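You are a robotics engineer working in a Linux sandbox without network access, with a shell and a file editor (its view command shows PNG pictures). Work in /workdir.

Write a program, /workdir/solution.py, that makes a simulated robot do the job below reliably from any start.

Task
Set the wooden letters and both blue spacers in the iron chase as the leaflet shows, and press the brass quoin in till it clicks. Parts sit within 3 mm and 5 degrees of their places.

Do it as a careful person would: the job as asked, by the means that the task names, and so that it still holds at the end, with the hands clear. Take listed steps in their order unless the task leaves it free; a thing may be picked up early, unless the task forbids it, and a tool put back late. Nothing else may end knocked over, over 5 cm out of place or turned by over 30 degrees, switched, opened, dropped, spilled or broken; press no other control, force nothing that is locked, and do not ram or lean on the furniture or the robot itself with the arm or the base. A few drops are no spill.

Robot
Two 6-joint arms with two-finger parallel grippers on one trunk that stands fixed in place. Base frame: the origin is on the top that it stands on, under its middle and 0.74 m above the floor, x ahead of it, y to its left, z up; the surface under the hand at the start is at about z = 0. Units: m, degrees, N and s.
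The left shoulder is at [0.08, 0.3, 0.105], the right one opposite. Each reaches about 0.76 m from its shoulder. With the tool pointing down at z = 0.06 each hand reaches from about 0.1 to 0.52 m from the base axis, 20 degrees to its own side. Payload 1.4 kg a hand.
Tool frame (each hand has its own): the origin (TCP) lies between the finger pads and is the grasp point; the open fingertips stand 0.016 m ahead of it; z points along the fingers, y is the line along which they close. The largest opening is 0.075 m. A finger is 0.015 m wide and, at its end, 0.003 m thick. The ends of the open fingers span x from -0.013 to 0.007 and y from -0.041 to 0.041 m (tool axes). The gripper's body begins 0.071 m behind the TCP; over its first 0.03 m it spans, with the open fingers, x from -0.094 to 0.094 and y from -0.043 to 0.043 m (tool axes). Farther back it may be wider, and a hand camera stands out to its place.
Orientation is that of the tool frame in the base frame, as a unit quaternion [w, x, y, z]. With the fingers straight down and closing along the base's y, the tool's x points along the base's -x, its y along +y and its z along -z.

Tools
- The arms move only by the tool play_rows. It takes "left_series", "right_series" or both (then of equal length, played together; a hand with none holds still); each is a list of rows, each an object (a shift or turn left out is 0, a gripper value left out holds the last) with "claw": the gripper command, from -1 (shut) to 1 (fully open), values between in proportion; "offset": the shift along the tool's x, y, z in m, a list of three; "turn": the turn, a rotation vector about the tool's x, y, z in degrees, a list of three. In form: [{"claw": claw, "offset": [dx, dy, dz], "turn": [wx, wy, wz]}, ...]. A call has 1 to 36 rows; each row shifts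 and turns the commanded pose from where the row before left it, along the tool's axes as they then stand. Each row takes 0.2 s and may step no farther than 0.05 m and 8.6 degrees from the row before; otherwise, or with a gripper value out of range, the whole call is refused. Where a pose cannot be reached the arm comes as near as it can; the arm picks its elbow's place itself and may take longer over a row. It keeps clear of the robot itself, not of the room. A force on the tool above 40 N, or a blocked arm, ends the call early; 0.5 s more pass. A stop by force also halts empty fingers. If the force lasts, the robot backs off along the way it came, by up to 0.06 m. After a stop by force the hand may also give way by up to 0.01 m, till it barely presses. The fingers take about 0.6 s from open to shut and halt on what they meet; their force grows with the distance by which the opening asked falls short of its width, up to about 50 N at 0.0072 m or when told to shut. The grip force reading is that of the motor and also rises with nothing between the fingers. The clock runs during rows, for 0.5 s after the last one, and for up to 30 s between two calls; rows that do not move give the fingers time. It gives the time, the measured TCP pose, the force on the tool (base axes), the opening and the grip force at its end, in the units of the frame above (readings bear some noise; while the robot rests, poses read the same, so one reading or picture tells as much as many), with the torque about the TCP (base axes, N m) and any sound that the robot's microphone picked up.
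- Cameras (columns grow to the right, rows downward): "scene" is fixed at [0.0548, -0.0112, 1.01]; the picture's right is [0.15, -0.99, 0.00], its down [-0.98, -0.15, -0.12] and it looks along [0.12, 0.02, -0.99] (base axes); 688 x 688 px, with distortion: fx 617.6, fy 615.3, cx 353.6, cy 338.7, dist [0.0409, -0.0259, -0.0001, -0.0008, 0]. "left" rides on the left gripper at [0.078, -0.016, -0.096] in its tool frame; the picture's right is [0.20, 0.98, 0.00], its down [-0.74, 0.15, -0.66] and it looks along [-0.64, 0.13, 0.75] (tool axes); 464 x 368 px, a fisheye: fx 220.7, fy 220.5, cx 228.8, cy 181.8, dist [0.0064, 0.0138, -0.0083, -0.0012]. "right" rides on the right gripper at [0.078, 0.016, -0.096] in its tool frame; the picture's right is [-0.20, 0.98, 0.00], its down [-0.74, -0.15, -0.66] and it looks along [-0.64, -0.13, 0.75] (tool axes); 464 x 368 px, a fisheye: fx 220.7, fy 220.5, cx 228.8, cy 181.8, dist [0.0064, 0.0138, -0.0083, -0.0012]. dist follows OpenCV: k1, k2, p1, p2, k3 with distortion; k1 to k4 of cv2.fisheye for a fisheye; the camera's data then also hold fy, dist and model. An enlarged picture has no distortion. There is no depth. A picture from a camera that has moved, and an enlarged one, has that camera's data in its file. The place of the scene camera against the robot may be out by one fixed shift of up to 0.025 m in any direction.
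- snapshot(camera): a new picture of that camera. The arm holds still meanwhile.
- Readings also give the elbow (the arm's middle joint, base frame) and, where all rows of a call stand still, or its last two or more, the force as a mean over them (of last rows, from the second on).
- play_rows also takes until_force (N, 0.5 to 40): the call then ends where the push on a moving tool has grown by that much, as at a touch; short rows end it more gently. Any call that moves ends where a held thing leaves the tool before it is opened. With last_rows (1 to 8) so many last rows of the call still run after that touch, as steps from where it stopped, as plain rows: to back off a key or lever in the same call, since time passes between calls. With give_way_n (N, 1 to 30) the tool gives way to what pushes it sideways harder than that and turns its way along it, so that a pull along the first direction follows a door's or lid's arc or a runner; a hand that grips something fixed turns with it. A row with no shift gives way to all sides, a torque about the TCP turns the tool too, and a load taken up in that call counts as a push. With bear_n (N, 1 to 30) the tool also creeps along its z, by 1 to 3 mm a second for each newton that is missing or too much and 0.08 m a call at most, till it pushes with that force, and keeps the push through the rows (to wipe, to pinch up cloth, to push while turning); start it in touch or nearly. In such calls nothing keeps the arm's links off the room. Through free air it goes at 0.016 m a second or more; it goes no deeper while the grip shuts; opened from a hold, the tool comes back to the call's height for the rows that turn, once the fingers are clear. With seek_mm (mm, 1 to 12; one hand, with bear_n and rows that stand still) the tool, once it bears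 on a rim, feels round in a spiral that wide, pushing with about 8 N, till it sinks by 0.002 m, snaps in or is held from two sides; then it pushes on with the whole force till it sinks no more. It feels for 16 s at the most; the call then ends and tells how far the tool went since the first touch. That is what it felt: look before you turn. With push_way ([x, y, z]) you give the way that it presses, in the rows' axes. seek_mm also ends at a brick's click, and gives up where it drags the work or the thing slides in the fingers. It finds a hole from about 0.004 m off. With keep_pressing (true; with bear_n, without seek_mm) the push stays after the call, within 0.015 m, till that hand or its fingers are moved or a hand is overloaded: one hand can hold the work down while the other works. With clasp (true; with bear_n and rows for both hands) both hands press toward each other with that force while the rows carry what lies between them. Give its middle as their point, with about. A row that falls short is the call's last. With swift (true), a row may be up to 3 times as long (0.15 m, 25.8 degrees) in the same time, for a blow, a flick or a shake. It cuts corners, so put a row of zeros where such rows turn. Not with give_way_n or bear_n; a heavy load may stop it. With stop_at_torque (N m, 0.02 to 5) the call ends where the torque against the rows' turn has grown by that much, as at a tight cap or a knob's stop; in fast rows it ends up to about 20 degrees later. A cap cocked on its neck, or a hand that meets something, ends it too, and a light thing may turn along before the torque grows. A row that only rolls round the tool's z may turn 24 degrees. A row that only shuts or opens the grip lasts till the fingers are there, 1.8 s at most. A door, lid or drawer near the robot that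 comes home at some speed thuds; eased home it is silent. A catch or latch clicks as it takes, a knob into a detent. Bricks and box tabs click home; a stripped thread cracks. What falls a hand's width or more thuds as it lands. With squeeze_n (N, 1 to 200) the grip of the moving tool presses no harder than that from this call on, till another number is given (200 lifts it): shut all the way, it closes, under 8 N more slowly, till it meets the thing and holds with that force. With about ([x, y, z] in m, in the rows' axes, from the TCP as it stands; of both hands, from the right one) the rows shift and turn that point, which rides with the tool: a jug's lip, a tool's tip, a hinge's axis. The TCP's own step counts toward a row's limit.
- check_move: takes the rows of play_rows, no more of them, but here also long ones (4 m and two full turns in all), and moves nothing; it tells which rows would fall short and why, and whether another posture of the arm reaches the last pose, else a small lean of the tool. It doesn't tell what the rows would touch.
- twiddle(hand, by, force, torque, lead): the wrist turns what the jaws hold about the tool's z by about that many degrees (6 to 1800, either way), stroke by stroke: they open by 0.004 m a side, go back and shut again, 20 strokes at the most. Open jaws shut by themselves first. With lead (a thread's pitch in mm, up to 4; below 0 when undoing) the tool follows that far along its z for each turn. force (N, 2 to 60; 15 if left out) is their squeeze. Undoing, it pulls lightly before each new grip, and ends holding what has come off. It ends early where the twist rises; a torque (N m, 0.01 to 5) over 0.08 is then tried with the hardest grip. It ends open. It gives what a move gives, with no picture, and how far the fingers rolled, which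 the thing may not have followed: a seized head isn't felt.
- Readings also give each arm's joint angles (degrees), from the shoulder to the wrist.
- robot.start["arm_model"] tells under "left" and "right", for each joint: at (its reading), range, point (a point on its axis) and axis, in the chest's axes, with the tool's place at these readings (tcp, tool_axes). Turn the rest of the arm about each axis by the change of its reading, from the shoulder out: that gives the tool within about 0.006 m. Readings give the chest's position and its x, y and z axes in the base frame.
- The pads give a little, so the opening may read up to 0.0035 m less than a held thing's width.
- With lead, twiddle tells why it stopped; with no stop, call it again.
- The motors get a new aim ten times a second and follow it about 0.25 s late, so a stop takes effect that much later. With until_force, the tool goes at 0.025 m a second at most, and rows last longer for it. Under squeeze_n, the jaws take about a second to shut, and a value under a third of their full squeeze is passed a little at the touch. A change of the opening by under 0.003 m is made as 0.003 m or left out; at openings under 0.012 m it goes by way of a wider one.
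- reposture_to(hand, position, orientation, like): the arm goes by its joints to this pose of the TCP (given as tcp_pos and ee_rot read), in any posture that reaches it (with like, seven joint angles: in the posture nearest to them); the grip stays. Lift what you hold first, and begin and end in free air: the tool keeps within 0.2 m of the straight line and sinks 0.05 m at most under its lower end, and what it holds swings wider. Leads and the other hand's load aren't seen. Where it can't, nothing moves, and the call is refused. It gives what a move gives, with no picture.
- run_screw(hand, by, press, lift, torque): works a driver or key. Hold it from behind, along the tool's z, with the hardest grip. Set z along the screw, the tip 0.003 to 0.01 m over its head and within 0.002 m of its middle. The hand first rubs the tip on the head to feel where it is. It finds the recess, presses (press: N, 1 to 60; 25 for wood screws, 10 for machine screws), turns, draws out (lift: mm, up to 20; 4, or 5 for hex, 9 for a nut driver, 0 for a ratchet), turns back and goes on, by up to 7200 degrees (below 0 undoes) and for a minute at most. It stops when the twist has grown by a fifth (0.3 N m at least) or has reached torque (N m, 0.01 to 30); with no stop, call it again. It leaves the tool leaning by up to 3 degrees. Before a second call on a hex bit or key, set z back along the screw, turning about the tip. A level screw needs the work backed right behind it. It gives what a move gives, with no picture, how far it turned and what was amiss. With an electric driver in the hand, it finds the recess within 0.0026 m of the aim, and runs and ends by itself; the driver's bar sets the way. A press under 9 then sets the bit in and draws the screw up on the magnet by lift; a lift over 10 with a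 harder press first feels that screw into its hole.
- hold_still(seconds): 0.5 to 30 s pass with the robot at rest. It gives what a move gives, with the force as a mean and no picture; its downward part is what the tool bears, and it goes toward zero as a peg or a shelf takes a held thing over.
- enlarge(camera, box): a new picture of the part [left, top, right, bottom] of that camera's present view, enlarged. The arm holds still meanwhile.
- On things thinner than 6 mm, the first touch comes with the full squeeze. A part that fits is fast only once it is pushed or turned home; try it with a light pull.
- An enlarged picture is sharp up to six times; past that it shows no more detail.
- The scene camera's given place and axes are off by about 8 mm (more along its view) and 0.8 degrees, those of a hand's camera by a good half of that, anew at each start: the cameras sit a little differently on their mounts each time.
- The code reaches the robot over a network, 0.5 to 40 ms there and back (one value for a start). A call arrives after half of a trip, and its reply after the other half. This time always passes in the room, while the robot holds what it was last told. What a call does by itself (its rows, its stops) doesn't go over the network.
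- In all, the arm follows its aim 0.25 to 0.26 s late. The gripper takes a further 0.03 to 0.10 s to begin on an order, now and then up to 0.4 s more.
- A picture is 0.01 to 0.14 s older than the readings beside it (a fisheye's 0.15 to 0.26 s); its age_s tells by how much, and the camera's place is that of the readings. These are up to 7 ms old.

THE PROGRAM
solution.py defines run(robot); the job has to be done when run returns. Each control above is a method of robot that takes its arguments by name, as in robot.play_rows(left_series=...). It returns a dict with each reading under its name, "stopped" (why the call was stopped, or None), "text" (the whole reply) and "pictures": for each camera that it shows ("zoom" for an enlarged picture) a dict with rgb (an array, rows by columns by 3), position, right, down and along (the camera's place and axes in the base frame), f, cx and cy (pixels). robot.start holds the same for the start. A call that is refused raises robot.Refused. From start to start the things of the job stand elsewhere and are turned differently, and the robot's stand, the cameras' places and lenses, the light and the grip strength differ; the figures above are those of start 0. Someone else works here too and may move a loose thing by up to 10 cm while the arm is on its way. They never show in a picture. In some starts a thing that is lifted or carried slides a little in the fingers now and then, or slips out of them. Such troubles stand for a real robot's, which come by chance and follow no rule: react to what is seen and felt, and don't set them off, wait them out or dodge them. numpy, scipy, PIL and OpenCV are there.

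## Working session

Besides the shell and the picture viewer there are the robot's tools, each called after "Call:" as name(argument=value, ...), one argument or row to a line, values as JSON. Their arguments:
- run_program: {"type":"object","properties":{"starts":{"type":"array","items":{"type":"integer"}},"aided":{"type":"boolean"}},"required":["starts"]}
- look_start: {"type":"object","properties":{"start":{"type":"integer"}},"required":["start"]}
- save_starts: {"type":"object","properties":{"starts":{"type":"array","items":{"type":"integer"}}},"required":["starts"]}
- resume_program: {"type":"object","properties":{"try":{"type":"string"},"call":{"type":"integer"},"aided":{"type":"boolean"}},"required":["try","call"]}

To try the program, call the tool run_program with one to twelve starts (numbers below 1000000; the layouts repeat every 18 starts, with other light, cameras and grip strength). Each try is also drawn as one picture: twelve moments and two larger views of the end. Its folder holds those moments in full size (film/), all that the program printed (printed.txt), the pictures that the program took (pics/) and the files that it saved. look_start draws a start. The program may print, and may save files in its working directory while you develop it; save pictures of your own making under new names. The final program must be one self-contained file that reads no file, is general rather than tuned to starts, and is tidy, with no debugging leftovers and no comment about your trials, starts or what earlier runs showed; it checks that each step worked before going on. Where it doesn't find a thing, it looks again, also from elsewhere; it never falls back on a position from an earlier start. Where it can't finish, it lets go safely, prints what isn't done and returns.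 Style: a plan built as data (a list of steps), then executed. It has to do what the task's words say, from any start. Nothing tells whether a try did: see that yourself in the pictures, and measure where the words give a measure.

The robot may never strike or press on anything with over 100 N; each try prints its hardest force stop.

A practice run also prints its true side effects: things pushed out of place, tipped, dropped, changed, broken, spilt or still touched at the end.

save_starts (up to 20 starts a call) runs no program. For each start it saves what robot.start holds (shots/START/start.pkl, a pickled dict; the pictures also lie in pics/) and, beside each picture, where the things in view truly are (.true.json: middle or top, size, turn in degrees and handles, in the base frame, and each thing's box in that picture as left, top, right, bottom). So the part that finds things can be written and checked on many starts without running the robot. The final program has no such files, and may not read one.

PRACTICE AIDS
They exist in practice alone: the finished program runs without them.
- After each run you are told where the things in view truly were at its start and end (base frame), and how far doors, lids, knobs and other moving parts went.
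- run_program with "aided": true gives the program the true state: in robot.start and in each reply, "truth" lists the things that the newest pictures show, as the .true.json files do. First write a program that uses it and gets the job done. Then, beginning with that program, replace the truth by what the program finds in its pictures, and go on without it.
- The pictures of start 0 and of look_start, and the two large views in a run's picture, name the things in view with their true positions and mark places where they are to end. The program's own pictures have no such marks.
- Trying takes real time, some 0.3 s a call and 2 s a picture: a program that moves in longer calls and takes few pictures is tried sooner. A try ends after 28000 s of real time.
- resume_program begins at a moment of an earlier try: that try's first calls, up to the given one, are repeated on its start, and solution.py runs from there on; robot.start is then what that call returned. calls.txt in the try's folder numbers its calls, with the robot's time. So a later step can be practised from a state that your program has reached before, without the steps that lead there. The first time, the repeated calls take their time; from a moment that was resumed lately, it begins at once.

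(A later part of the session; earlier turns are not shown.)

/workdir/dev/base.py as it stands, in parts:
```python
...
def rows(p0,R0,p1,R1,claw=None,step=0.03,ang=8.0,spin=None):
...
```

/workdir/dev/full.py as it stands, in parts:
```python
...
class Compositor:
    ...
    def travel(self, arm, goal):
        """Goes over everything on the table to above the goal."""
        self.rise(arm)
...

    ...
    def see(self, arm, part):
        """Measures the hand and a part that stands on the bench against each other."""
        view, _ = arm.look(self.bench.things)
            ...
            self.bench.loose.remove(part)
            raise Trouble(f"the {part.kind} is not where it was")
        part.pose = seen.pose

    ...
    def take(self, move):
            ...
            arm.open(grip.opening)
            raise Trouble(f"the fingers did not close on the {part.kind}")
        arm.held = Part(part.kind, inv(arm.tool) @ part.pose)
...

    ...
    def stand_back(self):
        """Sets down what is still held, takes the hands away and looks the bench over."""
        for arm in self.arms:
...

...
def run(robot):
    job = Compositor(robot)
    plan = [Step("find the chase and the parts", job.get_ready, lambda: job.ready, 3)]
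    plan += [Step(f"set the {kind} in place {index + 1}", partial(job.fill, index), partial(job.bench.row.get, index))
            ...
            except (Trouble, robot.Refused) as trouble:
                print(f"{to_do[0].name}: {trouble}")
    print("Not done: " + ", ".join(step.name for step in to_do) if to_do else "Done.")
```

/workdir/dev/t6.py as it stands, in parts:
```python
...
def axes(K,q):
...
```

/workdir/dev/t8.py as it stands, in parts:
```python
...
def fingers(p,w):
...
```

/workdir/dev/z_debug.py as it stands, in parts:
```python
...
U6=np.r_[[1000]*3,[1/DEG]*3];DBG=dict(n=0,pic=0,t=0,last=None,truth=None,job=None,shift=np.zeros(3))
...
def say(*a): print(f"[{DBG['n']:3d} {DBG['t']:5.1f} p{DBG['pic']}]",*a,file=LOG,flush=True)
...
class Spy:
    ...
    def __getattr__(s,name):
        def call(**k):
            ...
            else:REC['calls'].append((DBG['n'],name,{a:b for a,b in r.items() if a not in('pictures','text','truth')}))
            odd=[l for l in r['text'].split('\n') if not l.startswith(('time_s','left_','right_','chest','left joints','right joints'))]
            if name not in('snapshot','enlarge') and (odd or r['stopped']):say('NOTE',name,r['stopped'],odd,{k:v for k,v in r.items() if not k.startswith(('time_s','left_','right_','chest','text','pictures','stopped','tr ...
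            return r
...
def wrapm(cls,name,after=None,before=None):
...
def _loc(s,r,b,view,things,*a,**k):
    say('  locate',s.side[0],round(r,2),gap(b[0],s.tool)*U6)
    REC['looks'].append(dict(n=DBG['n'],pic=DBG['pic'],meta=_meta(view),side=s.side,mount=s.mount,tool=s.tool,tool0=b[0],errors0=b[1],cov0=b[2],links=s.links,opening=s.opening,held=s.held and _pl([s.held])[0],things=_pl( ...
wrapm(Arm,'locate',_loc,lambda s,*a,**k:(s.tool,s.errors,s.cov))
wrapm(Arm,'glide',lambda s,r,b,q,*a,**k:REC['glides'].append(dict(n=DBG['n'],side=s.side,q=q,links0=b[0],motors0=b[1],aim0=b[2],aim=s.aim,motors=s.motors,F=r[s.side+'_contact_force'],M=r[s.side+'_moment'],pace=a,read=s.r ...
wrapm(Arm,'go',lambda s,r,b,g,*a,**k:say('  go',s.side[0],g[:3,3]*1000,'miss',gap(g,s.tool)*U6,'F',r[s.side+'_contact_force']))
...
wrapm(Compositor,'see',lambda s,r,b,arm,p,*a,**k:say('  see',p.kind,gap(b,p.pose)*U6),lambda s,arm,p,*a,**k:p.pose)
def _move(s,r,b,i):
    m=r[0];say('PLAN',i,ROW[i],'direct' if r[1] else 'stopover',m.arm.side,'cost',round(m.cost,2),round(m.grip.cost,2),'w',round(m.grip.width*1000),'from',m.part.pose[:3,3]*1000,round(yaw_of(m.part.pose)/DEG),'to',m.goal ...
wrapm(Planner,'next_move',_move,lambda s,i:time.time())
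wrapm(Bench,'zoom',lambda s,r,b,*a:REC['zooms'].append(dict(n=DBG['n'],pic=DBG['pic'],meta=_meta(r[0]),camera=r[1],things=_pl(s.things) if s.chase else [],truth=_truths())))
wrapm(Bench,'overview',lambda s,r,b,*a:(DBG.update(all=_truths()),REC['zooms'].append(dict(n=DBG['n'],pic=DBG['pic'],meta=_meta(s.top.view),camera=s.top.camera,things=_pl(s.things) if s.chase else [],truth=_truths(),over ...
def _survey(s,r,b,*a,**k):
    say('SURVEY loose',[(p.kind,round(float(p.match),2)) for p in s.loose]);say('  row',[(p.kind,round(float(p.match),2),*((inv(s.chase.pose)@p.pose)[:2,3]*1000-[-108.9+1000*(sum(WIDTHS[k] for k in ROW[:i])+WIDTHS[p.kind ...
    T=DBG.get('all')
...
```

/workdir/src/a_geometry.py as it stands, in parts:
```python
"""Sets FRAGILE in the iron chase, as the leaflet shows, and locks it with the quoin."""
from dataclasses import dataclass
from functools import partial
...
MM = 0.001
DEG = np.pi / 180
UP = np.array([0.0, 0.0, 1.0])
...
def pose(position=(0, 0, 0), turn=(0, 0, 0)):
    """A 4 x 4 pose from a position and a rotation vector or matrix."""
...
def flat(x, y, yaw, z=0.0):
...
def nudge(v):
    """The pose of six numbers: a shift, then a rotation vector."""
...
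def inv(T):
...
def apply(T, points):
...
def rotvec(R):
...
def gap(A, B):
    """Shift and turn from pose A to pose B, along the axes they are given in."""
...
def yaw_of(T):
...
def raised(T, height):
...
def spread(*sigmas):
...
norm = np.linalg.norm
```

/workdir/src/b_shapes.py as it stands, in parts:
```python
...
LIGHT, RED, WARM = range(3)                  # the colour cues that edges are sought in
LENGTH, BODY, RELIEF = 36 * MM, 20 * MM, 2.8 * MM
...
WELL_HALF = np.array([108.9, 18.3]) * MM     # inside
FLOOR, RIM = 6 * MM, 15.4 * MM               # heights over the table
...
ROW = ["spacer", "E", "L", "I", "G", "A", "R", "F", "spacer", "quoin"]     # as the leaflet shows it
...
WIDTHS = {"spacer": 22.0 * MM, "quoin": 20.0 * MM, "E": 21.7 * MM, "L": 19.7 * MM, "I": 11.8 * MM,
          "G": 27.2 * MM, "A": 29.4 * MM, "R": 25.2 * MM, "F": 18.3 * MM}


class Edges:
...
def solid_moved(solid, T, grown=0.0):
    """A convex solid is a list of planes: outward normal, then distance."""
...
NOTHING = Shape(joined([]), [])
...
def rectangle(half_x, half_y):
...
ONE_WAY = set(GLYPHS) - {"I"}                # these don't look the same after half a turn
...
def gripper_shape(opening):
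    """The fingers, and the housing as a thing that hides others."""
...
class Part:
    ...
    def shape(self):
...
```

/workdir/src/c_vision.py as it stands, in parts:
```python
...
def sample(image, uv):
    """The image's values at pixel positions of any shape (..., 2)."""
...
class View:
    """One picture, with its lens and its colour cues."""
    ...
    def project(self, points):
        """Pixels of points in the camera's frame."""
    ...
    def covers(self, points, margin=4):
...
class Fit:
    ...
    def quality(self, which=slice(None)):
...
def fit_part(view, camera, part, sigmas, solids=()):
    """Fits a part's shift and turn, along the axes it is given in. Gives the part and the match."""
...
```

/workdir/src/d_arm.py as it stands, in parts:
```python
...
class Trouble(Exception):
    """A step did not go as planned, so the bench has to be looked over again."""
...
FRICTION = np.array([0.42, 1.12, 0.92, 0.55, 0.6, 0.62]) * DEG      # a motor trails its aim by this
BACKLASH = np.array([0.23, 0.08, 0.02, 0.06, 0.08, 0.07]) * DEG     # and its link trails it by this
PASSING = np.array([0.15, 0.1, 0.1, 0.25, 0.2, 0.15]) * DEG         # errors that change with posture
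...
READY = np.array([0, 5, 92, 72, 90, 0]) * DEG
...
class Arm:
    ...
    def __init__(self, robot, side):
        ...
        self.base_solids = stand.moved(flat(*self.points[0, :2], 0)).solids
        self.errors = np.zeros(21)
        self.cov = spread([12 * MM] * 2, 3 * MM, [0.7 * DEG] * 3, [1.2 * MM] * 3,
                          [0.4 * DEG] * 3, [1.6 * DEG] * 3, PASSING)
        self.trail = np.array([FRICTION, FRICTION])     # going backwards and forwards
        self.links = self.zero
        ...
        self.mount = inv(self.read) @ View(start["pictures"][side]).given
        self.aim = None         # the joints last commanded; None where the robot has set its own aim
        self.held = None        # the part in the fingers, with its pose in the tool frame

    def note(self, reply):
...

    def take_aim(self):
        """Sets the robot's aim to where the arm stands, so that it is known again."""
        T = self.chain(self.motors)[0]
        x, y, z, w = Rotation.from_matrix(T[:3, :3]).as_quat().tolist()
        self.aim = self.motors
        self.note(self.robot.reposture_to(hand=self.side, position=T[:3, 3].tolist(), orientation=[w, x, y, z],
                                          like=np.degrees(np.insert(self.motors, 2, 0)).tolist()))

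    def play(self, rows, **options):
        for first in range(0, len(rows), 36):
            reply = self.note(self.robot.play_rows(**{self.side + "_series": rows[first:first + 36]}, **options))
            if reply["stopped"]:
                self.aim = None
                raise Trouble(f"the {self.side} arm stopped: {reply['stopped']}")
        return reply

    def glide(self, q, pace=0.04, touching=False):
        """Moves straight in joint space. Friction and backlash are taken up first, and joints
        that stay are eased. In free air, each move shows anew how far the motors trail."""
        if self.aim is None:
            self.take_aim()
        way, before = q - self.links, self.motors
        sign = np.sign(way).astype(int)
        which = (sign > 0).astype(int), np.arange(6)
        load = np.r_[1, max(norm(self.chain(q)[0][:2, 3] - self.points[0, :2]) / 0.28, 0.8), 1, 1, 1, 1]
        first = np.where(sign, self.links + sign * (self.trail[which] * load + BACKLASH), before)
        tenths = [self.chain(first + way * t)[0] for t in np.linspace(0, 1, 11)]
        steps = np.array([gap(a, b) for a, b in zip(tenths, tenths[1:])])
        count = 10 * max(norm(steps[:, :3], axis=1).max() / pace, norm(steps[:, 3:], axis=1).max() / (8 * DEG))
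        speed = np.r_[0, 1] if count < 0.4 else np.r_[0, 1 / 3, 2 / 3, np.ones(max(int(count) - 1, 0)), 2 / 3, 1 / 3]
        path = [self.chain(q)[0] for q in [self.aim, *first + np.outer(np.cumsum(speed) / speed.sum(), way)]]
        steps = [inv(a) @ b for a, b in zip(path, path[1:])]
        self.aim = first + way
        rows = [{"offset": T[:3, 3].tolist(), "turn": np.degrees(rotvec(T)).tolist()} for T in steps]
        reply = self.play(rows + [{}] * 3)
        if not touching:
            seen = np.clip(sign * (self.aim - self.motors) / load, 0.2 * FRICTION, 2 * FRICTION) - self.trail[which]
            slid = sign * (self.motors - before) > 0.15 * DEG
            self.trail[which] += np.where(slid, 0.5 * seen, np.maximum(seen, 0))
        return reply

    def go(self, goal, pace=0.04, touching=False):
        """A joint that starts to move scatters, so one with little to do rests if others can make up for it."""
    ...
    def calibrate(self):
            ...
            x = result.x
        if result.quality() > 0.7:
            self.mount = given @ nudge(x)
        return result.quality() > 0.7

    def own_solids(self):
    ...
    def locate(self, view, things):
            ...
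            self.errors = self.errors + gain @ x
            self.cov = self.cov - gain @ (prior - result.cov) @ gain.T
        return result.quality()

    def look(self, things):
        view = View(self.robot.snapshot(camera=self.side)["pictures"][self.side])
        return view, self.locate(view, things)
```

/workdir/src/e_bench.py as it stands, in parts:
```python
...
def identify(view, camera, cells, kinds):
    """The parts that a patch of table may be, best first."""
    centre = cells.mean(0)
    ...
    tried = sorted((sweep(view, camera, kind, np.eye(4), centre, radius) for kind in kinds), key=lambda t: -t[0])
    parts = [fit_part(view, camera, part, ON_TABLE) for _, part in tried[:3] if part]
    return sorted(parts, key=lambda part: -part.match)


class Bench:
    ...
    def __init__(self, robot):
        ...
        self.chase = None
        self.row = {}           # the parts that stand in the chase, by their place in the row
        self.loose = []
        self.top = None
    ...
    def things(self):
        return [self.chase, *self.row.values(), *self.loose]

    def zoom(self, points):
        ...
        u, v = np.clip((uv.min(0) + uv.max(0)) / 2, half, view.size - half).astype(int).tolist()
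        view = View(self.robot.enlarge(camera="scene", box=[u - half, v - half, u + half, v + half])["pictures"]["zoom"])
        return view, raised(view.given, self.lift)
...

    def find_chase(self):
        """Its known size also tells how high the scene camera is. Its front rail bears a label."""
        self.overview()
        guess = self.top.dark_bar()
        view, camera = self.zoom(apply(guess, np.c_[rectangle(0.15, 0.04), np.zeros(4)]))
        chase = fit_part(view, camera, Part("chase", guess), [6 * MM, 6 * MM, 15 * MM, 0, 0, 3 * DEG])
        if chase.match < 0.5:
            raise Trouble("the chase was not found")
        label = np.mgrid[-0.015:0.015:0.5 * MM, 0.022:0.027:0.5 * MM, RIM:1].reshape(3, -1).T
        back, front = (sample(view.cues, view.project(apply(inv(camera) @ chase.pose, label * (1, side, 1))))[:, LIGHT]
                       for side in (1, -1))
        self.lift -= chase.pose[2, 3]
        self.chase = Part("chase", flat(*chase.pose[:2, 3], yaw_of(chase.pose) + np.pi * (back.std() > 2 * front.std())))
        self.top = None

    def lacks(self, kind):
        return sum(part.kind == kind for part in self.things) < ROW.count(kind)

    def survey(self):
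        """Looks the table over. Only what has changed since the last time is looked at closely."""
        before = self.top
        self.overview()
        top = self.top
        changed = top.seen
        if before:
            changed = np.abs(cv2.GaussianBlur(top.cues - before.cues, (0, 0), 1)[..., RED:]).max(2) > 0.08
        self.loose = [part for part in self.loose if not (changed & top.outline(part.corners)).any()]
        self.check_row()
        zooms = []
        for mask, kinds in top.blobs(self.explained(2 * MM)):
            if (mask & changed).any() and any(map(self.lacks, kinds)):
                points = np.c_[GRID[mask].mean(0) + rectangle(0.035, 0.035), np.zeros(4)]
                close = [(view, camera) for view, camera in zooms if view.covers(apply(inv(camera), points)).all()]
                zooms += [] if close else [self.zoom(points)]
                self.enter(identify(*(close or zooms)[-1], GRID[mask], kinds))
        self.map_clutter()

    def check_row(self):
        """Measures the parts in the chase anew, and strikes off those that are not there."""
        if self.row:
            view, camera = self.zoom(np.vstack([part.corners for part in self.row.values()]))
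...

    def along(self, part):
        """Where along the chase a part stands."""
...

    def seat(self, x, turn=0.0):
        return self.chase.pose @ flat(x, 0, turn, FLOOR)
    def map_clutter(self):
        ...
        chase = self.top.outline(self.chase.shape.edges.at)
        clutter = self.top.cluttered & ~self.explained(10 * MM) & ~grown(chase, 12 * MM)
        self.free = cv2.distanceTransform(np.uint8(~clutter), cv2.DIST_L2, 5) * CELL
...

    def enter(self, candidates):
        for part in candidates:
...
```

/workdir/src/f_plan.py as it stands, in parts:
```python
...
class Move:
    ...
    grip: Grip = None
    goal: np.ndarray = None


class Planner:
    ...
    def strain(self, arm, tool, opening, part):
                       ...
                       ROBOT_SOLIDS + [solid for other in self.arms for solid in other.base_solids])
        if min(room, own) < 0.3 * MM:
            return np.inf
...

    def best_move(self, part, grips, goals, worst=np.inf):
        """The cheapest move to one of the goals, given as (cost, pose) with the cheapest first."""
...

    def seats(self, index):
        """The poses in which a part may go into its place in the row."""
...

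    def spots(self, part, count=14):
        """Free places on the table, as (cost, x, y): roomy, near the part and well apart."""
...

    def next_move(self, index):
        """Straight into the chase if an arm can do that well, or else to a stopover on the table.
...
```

View /workdir/pics/a.png

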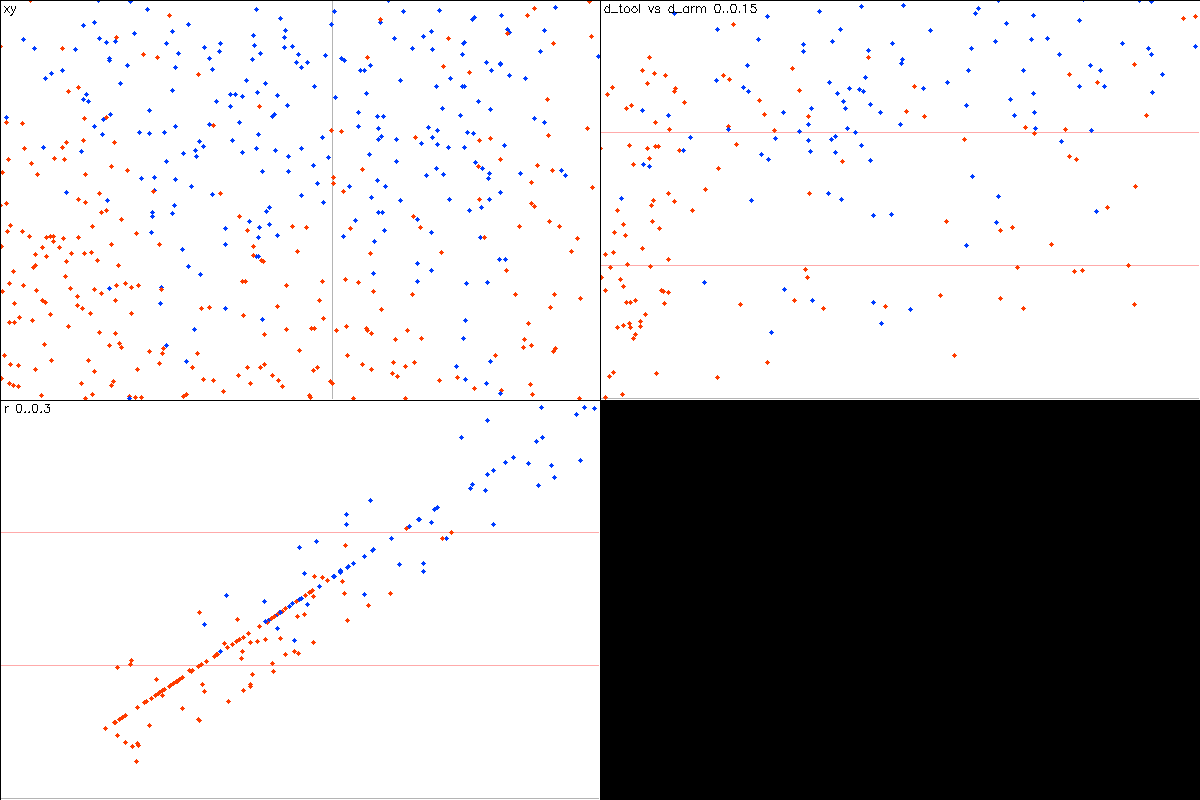

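```bash
cd /workdir && cp -r src /tmp/src_v1 && python3 - <<'E'
p='src/d_arm.py';s=open(p).read()
s=s.replace('''        self.errors = np.zeros(21)
        self.cov = spread([12 * MM] * 2, 3 * MM, [0.7 * DEG] * 3, [1.2 * MM] * 3,
                          [0.4 * DEG] * 3, [1.6 * DEG] * 3, PASSING)
        self.trail =''','''        self.forget()
        self.trail =''')
s=s.replace('''        self.aim = None         # the joints last commanded; None where the robot has set its own aim
        self.held = None        # the part in the fingers, with its pose in the tool frame
''','''        self.calibrated = False
        self.aim = None         # the joints last commanded; None where the robot has set its own aim
        self.held = None        # the part in the fingers, with its pose in the tool frame

    def forget(self):
        self.errors = np.zeros(21)
        self.cov = spread([12 * MM] * 2, 3 * MM, [0.7 * DEG] * 3, [1.2 * MM] * 3,
                          [0.4 * DEG] * 3, [1.6 * DEG] * 3, PASSING)
        self.trust = 0          # rises with each look that fits the map, and falls with each that does not
''')
a=s.index('    def take_aim(self):');b=s.index('    def go(self')
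s=s[:a]+'''    def take_aim(self):
        """Lifts the hand into free air and sets the robot's aim to where it stands, so that it is known again."""
        if self.read[2, 3] < 0.07:
            self.play([{"offset": (self.read[2, :3] * 0.01).tolist()}] * 4 + [{}] * 2)
        T, motors = self.chain(self.motors)[0], self.motors
        x, y, z, w = Rotation.from_matrix(T[:3, :3]).as_quat().tolist()
        self.note(self.robot.reposture_to(hand=self.side, position=T[:3, 3].tolist(), orientation=[w, x, y, z],
                                          like=np.degrees(np.insert(motors, 2, 0)).tolist()))
        self.aim = motors

    def play(self, rows):
        """Plays rows. The aim is unknown afterwards unless they all ran as given."""
        aim, self.aim = self.aim, None
        for first in range(0, len(rows), 36):
            reply = self.note(self.robot.play_rows(**{self.side + "_series": rows[first:first + 36]}))
            if reply["stopped"] or "out of reach" in reply["text"]:
                raise Trouble(f"the {self.side} arm stopped: {reply['stopped'] or 'out of reach'}")
        self.aim = aim
        return reply

    def follow(self, aims):
        """Plays one row for each of these aims of the joints, and waits for the arm."""
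        path = [self.chain(q)[0] for q in [self.aim, *aims]]
        steps = [inv(a) @ b for a, b in zip(path, path[1:])]
        self.aim = aims[-1]
        return self.play([{"offset": T[:3, 3].tolist(), "turn": np.degrees(rotvec(T)).tolist()} for T in steps]
                         + [{}] * 3)

    def push(self, shift):
        """Moves the aim on, to press harder on what the hand touches."""
        way = np.linalg.solve(self.chain(self.aim)[1], np.r_[shift, 0, 0, 0])
        return self.follow([self.aim + way / 2, self.aim + way])

    def glide(self, q, pace=0.04, touching=False):
        """Moves straight in joint space. Friction and backlash are taken up first, and joints
        that stay are eased. In free air, each move shows anew how far the motors trail."""
        if self.aim is None:
            self.take_aim()
        way, before = q - self.links, self.motors
        sign = np.sign(way).astype(int)
        which = (sign > 0).astype(int), np.arange(6)
        load = np.r_[1, max(norm(self.chain(q)[0][:2, 3] - self.points[0, :2]) / 0.28, 0.8), 1, 1, 1, 1]
        first = np.where(sign, self.links + sign * (self.trail[which] * load + BACKLASH), before)
        easing = np.linspace(self.aim, first, 2 + int(np.abs(first - self.aim).sum() / (8 * DEG)))[1:]
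        tenths = [self.chain(first + way * t)[0] for t in np.linspace(0, 1, 11)]
        steps = np.array([gap(a, b) for a, b in zip(tenths, tenths[1:])])
        count = 10 * max(norm(steps[:, :3], axis=1).max() / pace, norm(steps[:, 3:], axis=1).max() / (8 * DEG))
        speed = np.ones(1) if count < 0.4 else np.r_[1 / 3, 2 / 3, np.ones(max(int(count) - 1, 0)), 2 / 3, 1 / 3]
        reply = self.follow([*easing, *first + np.outer(np.cumsum(speed) / speed.sum(), way)])
        if not touching:
            seen = np.clip(sign * (self.aim - self.motors) / load, 0.2 * FRICTION, 2 * FRICTION) - self.trail[which]
            slid = sign * (self.motors - before) > 0.15 * DEG
            self.trail[which] += np.where(slid, 0.5 * seen, np.maximum(seen, 0))
        return reply

'''+s[b:]
s=s.replace('''        if result.quality() > 0.7:
            self.mount = given @ nudge(x)
        return result.quality() > 0.7
''','''        if result.quality() > 0.7:
            self.mount, self.calibrated = given @ nudge(x), True
''')
s=s.replace('''            self.cov = self.cov - gain @ (prior - result.cov) @ gain.T
        return result.quality()
''','''            self.cov = self.cov - gain @ (prior - result.cov) @ gain.T
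        self.trust = min(self.trust + 1, 4) if result.quality() > 0.5 else max(self.trust - 1, 0)
        return result.quality()
''')
s=s.replace('''        return view, self.locate(view, things)''','''        self.locate(view, things)
        return view''')
open(p,'w').write(s)

p='src/e_bench.py';s=open(p).read()
s=s.replace('''        self.row = {}           # the parts that stand in the chase, by their place in the row
''','''        self.row = []           # the parts that have been set in the chase
''')
s=s.replace("[self.chase, *self.row.values(), *self.loose]","[self.chase, *self.row, *self.loose]")
a=s.index('    def find_chase(self):');b=s.index('    def along(self')
s=s[:a]+'''    def find_chase(self):
        """Its known size also tells how high the scene camera is. Its front rail bears a label."""
        self.overview()
        for guess in self.top.chases()[:3]:
            view, camera = self.zoom(apply(guess.pose, np.c_[rectangle(0.15, 0.04), np.zeros(4)]))
            chase = fit_part(view, camera, guess, [4 * MM, 4 * MM, 15 * MM, 0, 0, 2 * DEG])
            if chase.match > 0.55:
                break
        else:
            raise Trouble("the chase was not found")
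        label = np.mgrid[-0.015:0.015:0.5 * MM, 0.022:0.027:0.5 * MM, RIM:1].reshape(3, -1).T
        back, front = (sample(view.cues, view.project(apply(inv(camera) @ chase.pose, label * (1, side, 1))))[:, LIGHT]
                       for side in (1, -1))
        self.lift -= chase.pose[2, 3]
        self.chase = Part("chase", flat(*chase.pose[:2, 3], yaw_of(chase.pose) + np.pi * (back.std() > 2 * front.std())))
        self.top = None

    def lacks(self, kind):
        return sum(part.kind == kind for part in self.things) < ROW.count(kind)

    def survey(self):
        """Looks the table over. Parts round which nothing has changed are taken to be where they were."""
        before = self.top
        self.overview()
        top = self.top
        changed = top.seen
        if before:
            changed = np.abs(cv2.GaussianBlur(top.cues - before.cues, (0, 0), 1)[..., RED:]).max(2) > 0.08
        self.loose = [part for part in self.loose if not (changed & top.outline(part.corners)).any()]
        self.check_row()
        blobs, zooms, found = top.blobs(self.explained(top, 2 * MM)), [], []
        for mask, kinds in sorted(blobs, key=lambda blob: not (blob[0] & changed).any()):
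            if kinds := list(filter(self.lacks, kinds)):
                points = np.c_[GRID[mask].mean(0) + rectangle(0.035, 0.035), np.zeros(4)]
                close = [(view, camera) for view, camera in zooms if view.covers(apply(inv(camera), points)).all()]
                zooms += [] if close else [self.zoom(points)]
                found += identify(*(close or zooms)[-1], GRID[mask], kinds)
                self.enter(found, 0.85)
        self.enter(found, 0.5)
        self.map_clutter()

    def enter(self, found, least):
        """Takes in the parts that match at least so well, best first, where no other one is."""
        for part in sorted(found, key=lambda part: -part.match):
            apart = all(norm(part.middle - other.middle) > 12 * MM for other in self.things[1:])
            if part.match > least and apart and self.lacks(part.kind):
                self.loose.append(part)

    def check_row(self):
        """Measures the row anew. It ends before the first part that is not in its place."""
        if self.row:
            view, camera = self.zoom(np.vstack([part.corners for part in self.row]))
            for index, part in enumerate(self.row):
                others = sum((t.shape for t in (self.chase, *self.row) if t is not part), NOTHING)
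                self.row[index] = fit_part(view, camera, part, ON_TABLE, others.solids)
            count = next((index for index, part in enumerate(self.row) if part.match < 0.4
                          or abs((inv(self.chase.pose) @ part.pose)[1, 3]) > 1.5 * MM), len(self.row))
            self.loose += [part for part in self.row[count:] if part.match > 0.5]
            del self.row[count:]

'''+s[b:]
a=s.index('    def along(self');b=s.index('    def seat(self')
s=s[:a]+'''    def along(self, T):
        """Where along the chase a pose lies."""
        return (inv(self.chase.pose) @ T)[0, 3]

    def row_end(self):
        return self.along(self.row[-1].pose) + WIDTHS[self.row[-1].kind] / 2 if self.row else -WELL_HALF[0]

'''+s[b:]
s=s.replace("~self.explained(10 * MM)","~self.explained(self.top, 10 * MM)")
a=s.index('    def enter(self, candidates)')
s=s[:a]+'''    def explained(self, top, margin):
        mask = np.zeros(top.seen.shape, bool)
        for part in self.things[1:]:
            mask |= top.outline(part.corners)
        return grown(mask, margin)
'''
s=s.replace('''    parts = [fit_part(view, camera, part, ON_TABLE) for _, part in tried[:3] if part]
    return sorted(parts, key=lambda part: -part.match)
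''','''    return [fit_part(view, camera, part, ON_TABLE) for _, part in tried[:3] if part]
''').replace('"""The parts that a patch of table may be, best first."""','"""The parts that a patch of table may be."""')
open(p,'w').write(s)

p='src/b_shapes.py';s=open(p).read()
s=s.replace('''"G": 27.2 * MM, "A": 29.4 * MM, "R": 25.2 * MM, "F": 18.3 * MM}
''','''"G": 27.2 * MM, "A": 29.4 * MM, "R": 25.2 * MM, "F": 18.3 * MM}
PLACES = [sum(WIDTHS[k] for k in ROW[:i]) + WIDTHS[kind] / 2 - WELL_HALF[0] for i, kind in enumerate(ROW)]
''')
open(p,'w').write(s)

p='src/f_plan.py';s=open(p).read()
s=s.replace('''    goal: np.ndarray = None
''','''    goal: np.ndarray = None
    seats: bool = False     # whether the goal is the part's seat in the chase
''')
a=s.index('        if min(room, own) < 0.3');b=s.index('    def best_move')
s=s[:a]+'''        shoulder, reach = arm.points[0, :2], arm.chain(q)[0][:2, 3] - arm.points[0, :2]
        past_post = norm(shoulder + reach * np.clip(-shoulder @ reach / (reach @ reach), 0, 1))
        if min(room, own) < 0.3 * MM or past_post < 0.05:
            return np.inf
        tried = sum(a is arm and norm(gap(T, tool) * [1, 1, 1, 0.05, 0.05, 0.05]) < 0.02 for a, T in self.failed)
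        return (4 * short_of(room, 4 * MM) + 3 * min(short_of(self.bench.leeway(points), 10 * MM), 4)
                + 6 * short_of(own, 0.025) + 8 * short_of(past_post - 0.05, 0.045)
                + 3 * short_of(min(q - arm.low), 6 * DEG) + 3 * short_of(min(arm.high - q), 6 * DEG)
                + 8 * short_of(norm(reach) - 0.12, 0.1) + 3 * short_of(0.6 - norm(reach), 0.2) + 1.5 * tried)

'''+s[b:]
a=s.index('    def seats(self');b=s.index('    def spots(')
s=s[:a]+'''    def seats(self):
        """The poses in which the next part may go into the chase, a little short of the row."""
        kind = ROW[len(self.bench.row)]
        x = self.bench.row_end() + WIDTHS[kind] / 2 + 5 * MM
        return [self.bench.seat(x, turn) for turn in ([0] if kind in ONE_WAY else [0, np.pi])]

'''+s[b:]
a=s.index('    def next_move(')
s=s[:a]+'''    def next_move(self):
        """Straight into the chase if an arm can do that well, or else to a stopover on the table."""
        kind, seats = ROW[len(self.bench.row)], self.seats()
        parts = [part for part in self.bench.loose if part.kind == kind]
        goals = [(0, raised(seat, 3 * MM)) for seat in seats]
        plain = 4 if kind == "quoin" else None      # in its tight place the fingers must not stand out
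        direct = min((self.best_move(part, top_grips(part, [1])[:plain], goals) for part in parts),
                     key=lambda move: move.cost)
        best = Move(direct.cost - 2)
        for part in parts if direct.cost > 2 else []:
            move = self.best_move(part, top_grips(part, [0, 1]), self.stopovers(part, seats), best.cost)
            best = move if move.arm else best
        if not (best.arm or direct.arm):
            raise Trouble(f"no grip was found on the {kind}")
        return best if best.arm else replace(direct, goal=raised(direct.goal, -3 * MM), seats=True)

    def best_press(self, part):
        """The arm and the pose in which the shut fingertips stand on the middle of the part."""
        top, tip = apply(part.pose, (0, 0, BODY)), pose(-TIP_CORNERS.mean(0))
        tools = [pose(top, (0, 0, yaw)) @ DOWN @ tip for yaw in np.arange(0, 360, 30) * DEG]
        return min(product(self.arms, tools), key=lambda way: self.strain(way[0], raised(way[1], 8 * MM), 0, part)
                   + 4 * norm(top[:2] - way[0].points[0, :2]))
'''
open(p,'w').write(s)
p='src/a_geometry.py';s=open(p).read()
s=s.replace("from dataclasses import dataclass","from dataclasses import dataclass, replace")
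open(p,'w').write(s)
E
cat > src/g_job.py <<'E'


# ------------------------------------------------------------------ the job

CRUISE = 0.073          # height of the TCP on the way
SLOW = 0.012            # metres a row, near things
HOVER = RIM - FLOOR + 3 * MM
HARDEST_PRESS = 34      # newtons
ASIDE = READY + [20 * DEG, 0, 0, 0, 0, 0]


def squared(part):
    """A part in the tool frame, as the shut fingers centre it and turn it flat to their pads."""
    axis = max(part.pose[:3, :3].T, key=lambda axis: abs(axis[1]))
    turn = Rotation.align_vectors([(0, np.sign(axis[1]), 0)], [axis])[0].as_rotvec()
    middle = apply(part.pose, (0, 0, BODY / 2))
    return Part(part.kind, pose(middle * (1, 0, 1), turn) @ pose(-middle) @ part.pose)


class Compositor:
    def __init__(self, robot):
        self.robot = robot
        self.arms = [Arm(robot, side) for side in ("left", "right")]
        self.bench = Bench(robot)
        self.planner = Planner(self.bench, self.arms)
        self.locked = False

    # getting about

    def rise(self, arm):
        if arm.aim is None:
            arm.take_aim()
        if arm.tool[2, 3] < CRUISE - 5 * MM:
            arm.go(raised(arm.tool, CRUISE - arm.tool[2, 3]), 0.02)

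    def travel(self, arm, goal):
        """Goes over everything on the table to above the goal."""
        self.rise(arm)
        if arm.parked:
            arm.glide(ASIDE)
        arm.go(raised(goal, max(CRUISE - goal[2, 3], 0)))

    def park(self, arm):
        if not arm.parked:
            self.rise(arm)
            arm.glide(np.r_[min(arm.links[0], ASIDE[0]), READY[1:]])
            arm.glide(PARKED)

    def settle(self, arm, goal, measure, slack, tries=3):
        """Brings the hand to a goal that is measured anew after each move. The slack is along the tool's axes."""
        for _ in range(tries):
            arm.go(goal(), SLOW)
            measure()
            if (np.abs(gap(np.eye(4), inv(goal()) @ arm.tool)) < slack).all():
                break

    # looking

    def see(self, arm, part):
        """Measures the hand and a part that stands on the bench against each other."""
        view = arm.look(self.bench.things)
        solids = [solid_moved(solid, arm.tool) for solid in arm.own_solids()]
        solids += [solid for t in self.bench.things if t is not part for solid in t.shape.solids]
        seen = fit_part(view, arm.camera, part, ON_TABLE, solids)
        if seen.match < 0.4:
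            self.bench.loose.remove(part)
            raise Trouble(f"the {part.kind} is not where it was")
        part.pose = seen.pose

    def see_held(self, arm):
        """Measures where the hand is, and whether the part has slid in its fingers. Gives the part's pose."""
        view, held = arm.look(self.bench.things), arm.held
        if arm.opening < 5 * MM:
            raise Trouble(f"the {held.kind} has slipped out of the fingers")
        solids = [solid_moved(solid, np.eye(4), 0.5 * MM) for solid in gripper_shape(arm.opening).solids]
        solids += [solid_moved(solid, inv(arm.tool)) for t in self.bench.things for solid in t.shape.solids]
        doubt = np.array([MM, 0, MM, 0, 1.5 * DEG, 0])
        seen = fit_part(view, arm.mount, held, doubt, solids)
        if seen.match < 0.6 or norm(seen.corners - held.corners, axis=1).max() > 2 * MM:
            view = View(self.robot.enlarge(camera=arm.side, box=[160, 110, 300, 250])["pictures"]["zoom"])
            seen = max((fit_part(view, arm.mount, held, doubt * k, solids) for k in (1, 3, 8)), key=lambda p: p.match)
            if seen.match < 0.4:
                raise Trouble(f"the {held.kind} has shifted in the fingers")
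            arm.held = seen
        return arm.tool @ arm.held.pose

    # handling parts

    def take(self, move):
        arm, part, grip = move.arm, move.part, move.grip
        arm.open(grip.opening)
        self.travel(arm, part.pose @ grip.tool)
        self.see(arm, part)
        spare = (grip.opening - grip.width) / 2
        for height, slack in (16 * MM, [3 * MM, spare / 2, 5 * MM]), (0, [2 * MM, spare / 2, 1.7 * MM]):
            self.settle(arm, lambda: raised(part.pose @ grip.tool, height), partial(self.see, arm, part),
                        np.r_[slack, [3 * DEG] * 3])
        arm.open(0)
        self.bench.loose.remove(part)
        if not -4.5 * MM < arm.opening - grip.width < 2 * MM:
            arm.open(grip.opening)
            raise Trouble(f"the fingers did not close on the {part.kind}")
        arm.held = squared(Part(part.kind, inv(arm.tool) @ part.pose))
        self.rise(arm)
        self.see_held(arm)

    def carry(self, arm, goal, slack=np.inf):
        """Brings the held part to a pose in free air."""
        self.settle(arm, lambda: goal @ inv(arm.held.pose), partial(self.see_held, arm), slack, 4)

    def lower(self, arm, goal):
        """Brings the held part towards a pose where it may touch things. Gives the pose it has come to."""
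        arm.go(goal @ inv(arm.held.pose), SLOW / 2, touching=True)
        return self.see_held(arm)

    def shove(self, arm, goal):
        """Pushes the held part along the chase, and the row before it, till it stands at the goal."""
        way = -self.bench.chase.pose[:3, 0]
        at = self.lower(arm, pose(way * 1.5 * MM) @ goal)
        for _ in range(4):
            if self.bench.along(at) < self.bench.along(goal) + 0.7 * MM:
                break
            arm.push(way * 2.5 * MM)
            at = self.see_held(arm)

    def release(self, arm, opening):
        arm.go(arm.tool, touching=True)
        arm.held = None
        arm.open(opening)
        self.rise(arm)

    def put_down(self, arm, goal, opening):
        self.travel(arm, goal @ inv(arm.held.pose))
        self.see_held(arm)
        self.carry(arm, raised(goal, 6 * MM))
        self.lower(arm, raised(goal, -MM))
        self.release(arm, opening)

    def set_in(self, arm, seat, opening):
        """Lowers the held part into the chase and packs it against the row. A part that
        has no room to spare packs the row first, and goes down along its neighbour."""
        bench, kind = self.bench, arm.held.kind
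        axis, across = bench.chase.pose[:3, :2].T
        packed = pose(axis * (PLACES[len(bench.row)] - bench.along(seat))) @ seat
        tight = bench.along(seat) + WIDTHS[kind] / 2 > WELL_HALF[0] - 3 * MM
        self.travel(arm, seat @ inv(arm.held.pose))
        self.see_held(arm)
        self.carry(arm, raised(seat, HOVER + 14 * MM), np.r_[2.5 * MM, 3 * MM, 5 * MM, [4 * DEG] * 3])
        for offset in np.array([0, 0, 1.2, -1.2, 2.4, -2.4]) * MM:
            aside = pose(across * offset)
            self.carry(arm, aside @ raised(seat, HOVER), np.r_[2.5 * MM, 0.8 * MM, 2 * MM, [1.5 * DEG] * 3])
            if tight:
                self.shove(arm, aside @ raised(packed, HOVER))
            if self.lower(arm, aside @ (pose(-axis * MM) @ packed if tight else seat))[2, 3] < RIM - 3 * MM:
                break
        else:
            raise Trouble(f"the {kind} did not go into the chase")
        if not tight:
            self.shove(arm, raised(packed, 0.7 * MM))
        x = bench.along(arm.tool @ arm.held.pose)
        self.release(arm, opening)
        bench.row.append(Part(kind, pose(axis * (x - bench.along(seat))) @ seat))

    # the steps of the plan

    def calibrate(self):
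        """Each camera is fitted to its fingers, against another background if need be."""
        for arm in self.arms:
            for swing in 0, -20, -40, -70:
                if not arm.calibrated:
                    if swing:
                        arm.glide(READY + [swing * DEG, 0, 0, 0, 0, 0])
                    arm.calibrate()

    def find_hand(self, arm):
        """Learns where the hand truly is, from three looks at the chase and the parts."""
        side, (x, y) = np.sign(arm.points[0, 1]), self.bench.chase.pose[:2, 3]
        arm.forget()
        arm.glide(READY)
        for dx, dy, yaw in (-0.02, 0.05, -70), (-0.07, 0.02, 0), (0.04, 0.1, -110):
            arm.go(flat(x + dx, np.clip(side * y + dy, 0, 0.2) * side, side * yaw * DEG, 0.1) @ DOWN)
            arm.look(self.bench.things)

    def fill(self):
        """Brings the next part of the row one move nearer to its place."""
        kind = ROW[len(self.bench.row)]
        if not any(part.kind == kind for part in self.bench.loose):
            raise Trouble(f"the {kind} was not found")
        move = self.planner.next_move()
        tool = move.part.pose @ move.grip.tool
        try:
            self.take(move)
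            (self.set_in if move.seats else self.put_down)(move.arm, move.goal, move.grip.opening)
        except Trouble:
            self.planner.failed.append((move.arm, tool))
            raise

    def lock(self):
        """Presses on the quoin with the shut fingertips, ever harder, till it clicks."""
        arm, tool = self.planner.best_press(self.bench.row[-1])
        arm.open(0)
        self.travel(arm, tool)
        arm.look(self.bench.things)
        for height in 14 * MM, 5 * MM:
            self.settle(arm, lambda: raised(tool, height), partial(arm.look, self.bench.things),
                        np.r_[1.2 * MM, 1.2 * MM, 2 * MM, [2 * DEG] * 3])
        reply = arm.go(raised(tool, -2 * MM), SLOW / 2, touching=True)
        for _ in range(20):
            self.locked = any(sound in reply.get("heard", "") for sound in ("snap", "click"))
            if self.locked or norm(reply[arm.side + "_contact_force"]) > HARDEST_PRESS:
                break
            reply = arm.push(-3 * MM * UP)
        arm.go(raised(tool, 5 * MM), SLOW, touching=True)
        if not self.locked:
            raise Trouble("the quoin did not click")

    def stand_back(self):
        """Sets down what is still held, takes the hands away and looks the bench over."""
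        for arm in self.arms:
            if arm.held:
                arm.open(0)
                if arm.opening > 5 * MM:
                    part = Part(arm.held.kind, arm.tool @ arm.held.pose)
                    _, x, y = self.planner.spots(part)[0]
                    goal = flat(x, y, yaw_of(part.pose))
                    self.travel(arm, goal @ inv(arm.held.pose))
                    arm.go(goal @ inv(arm.held.pose), SLOW, touching=True)
                    self.release(arm, arm.opening + 12 * MM)
                arm.held = None
            self.park(arm)
        if self.bench.chase:
            self.bench.survey()


@dataclass
class Step:
    name: str
    act: callable
    done: callable
    tries: int


def make_plan(job):
    bench = job.bench
    return [Step("fit the hand cameras", job.calibrate, lambda: all(arm.calibrated for arm in job.arms), 2),
            Step("find the chase", bench.find_chase, lambda: bench.chase, 3),
            *(Step(f"find the {arm.side} hand", partial(job.find_hand, arm), lambda arm=arm: arm.trust >= 2, 6)
              for arm in job.arms),
            *(Step(f"set the {kind} in place {place}", job.fill, lambda place=place: len(bench.row) >= place, 12)
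              for place, kind in enumerate(ROW, 1)),
            Step("press the quoin in", job.lock, lambda: job.locked, 3)]


def run(robot):
    """Always works on the first step that is not done, and looks the bench over after each."""
    job = Compositor(robot)
    plan = make_plan(job)
    while (to_do := [step for step in plan if not step.done()]) and to_do[0].tries and not job.locked:
        to_do[0].tries -= 1
        for act in to_do[0].act, job.stand_back:
            try:
                act()
            except (Trouble, robot.Refused) as trouble:
                print(f"{to_do[0].name}: {trouble}")
    print("Not done: " + ", ".join(step.name for step in to_do) if to_do else "Done.")
E
python3 - <<'E'
p='/workdir/dev/z_debug.py';s=open(p).read()
s=s.replace("if not l.startswith(('time_s','left_','right_','chest','left joints','right joints'))]","if not l.startswith(('time_s','left_','right_','chest','left joints','right joints'))]")
s=s.replace("{k:v for k,v in r.items() if not k.startswith(('time_s','left_','right_','chest','text','pictures','stopped','truth'))})",")")
a=s.index("def _move(");b=s.index("wrapm(Bench,'zoom'")
s=s[:a]+'''def _move(s,m,b):
    i=len(s.bench.row);say('PLAN',i,m.part.kind,'direct' if m.seats else 'stopover',m.arm.side,'cost',round(m.cost,2),round(m.grip.cost,2),'w',round(m.grip.width*1000),'from',m.part.pose[:3,3]*1000,round(yaw_of(m.part.pose)/DEG),'to',m.goal[:3,3]*1000,round(yaw_of(m.goal)/DEG),'t',round(time.time()-b,1))
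wrapm(Planner,'next_move',_move,lambda s:time.time())
wrapm(Arm,'push',lambda s,r,b,d:say('  push',s.side[0],d*1000,'F',r[s.side+'_contact_force']))
'''+s[b:]
s=s.replace("for i,p in s.row.items()]","for i,p in enumerate(s.row)]")
s=s.replace("say('  locate',s.side[0],round(r,2),gap(b[0],s.tool)*U6)","say('  locate',s.side[0],round(r,2),gap(b[0],s.tool)*U6)")
open(p,'w').write(s)
E
./build.sh dev && cat > dev/sum.sh <<'E'
#!/bin/bash
# dev/sum.sh 019
for d in /workdir/runs/$1_start*; do echo "== $d"; grep -hE "TROUBLE|NOTE|REFUSED|UNSEEN|END|Error|stopover|roll|aside" $d/dbg.txt | cut -c1-${2:-220}; grep -h "  row" $d/dbg.txt | tail -1 | cut -c1-400; tail -1 $d/printed.txt | cut -c1-200; done
E
chmod +x dev/sum.sh
```

```text
(no output)
```

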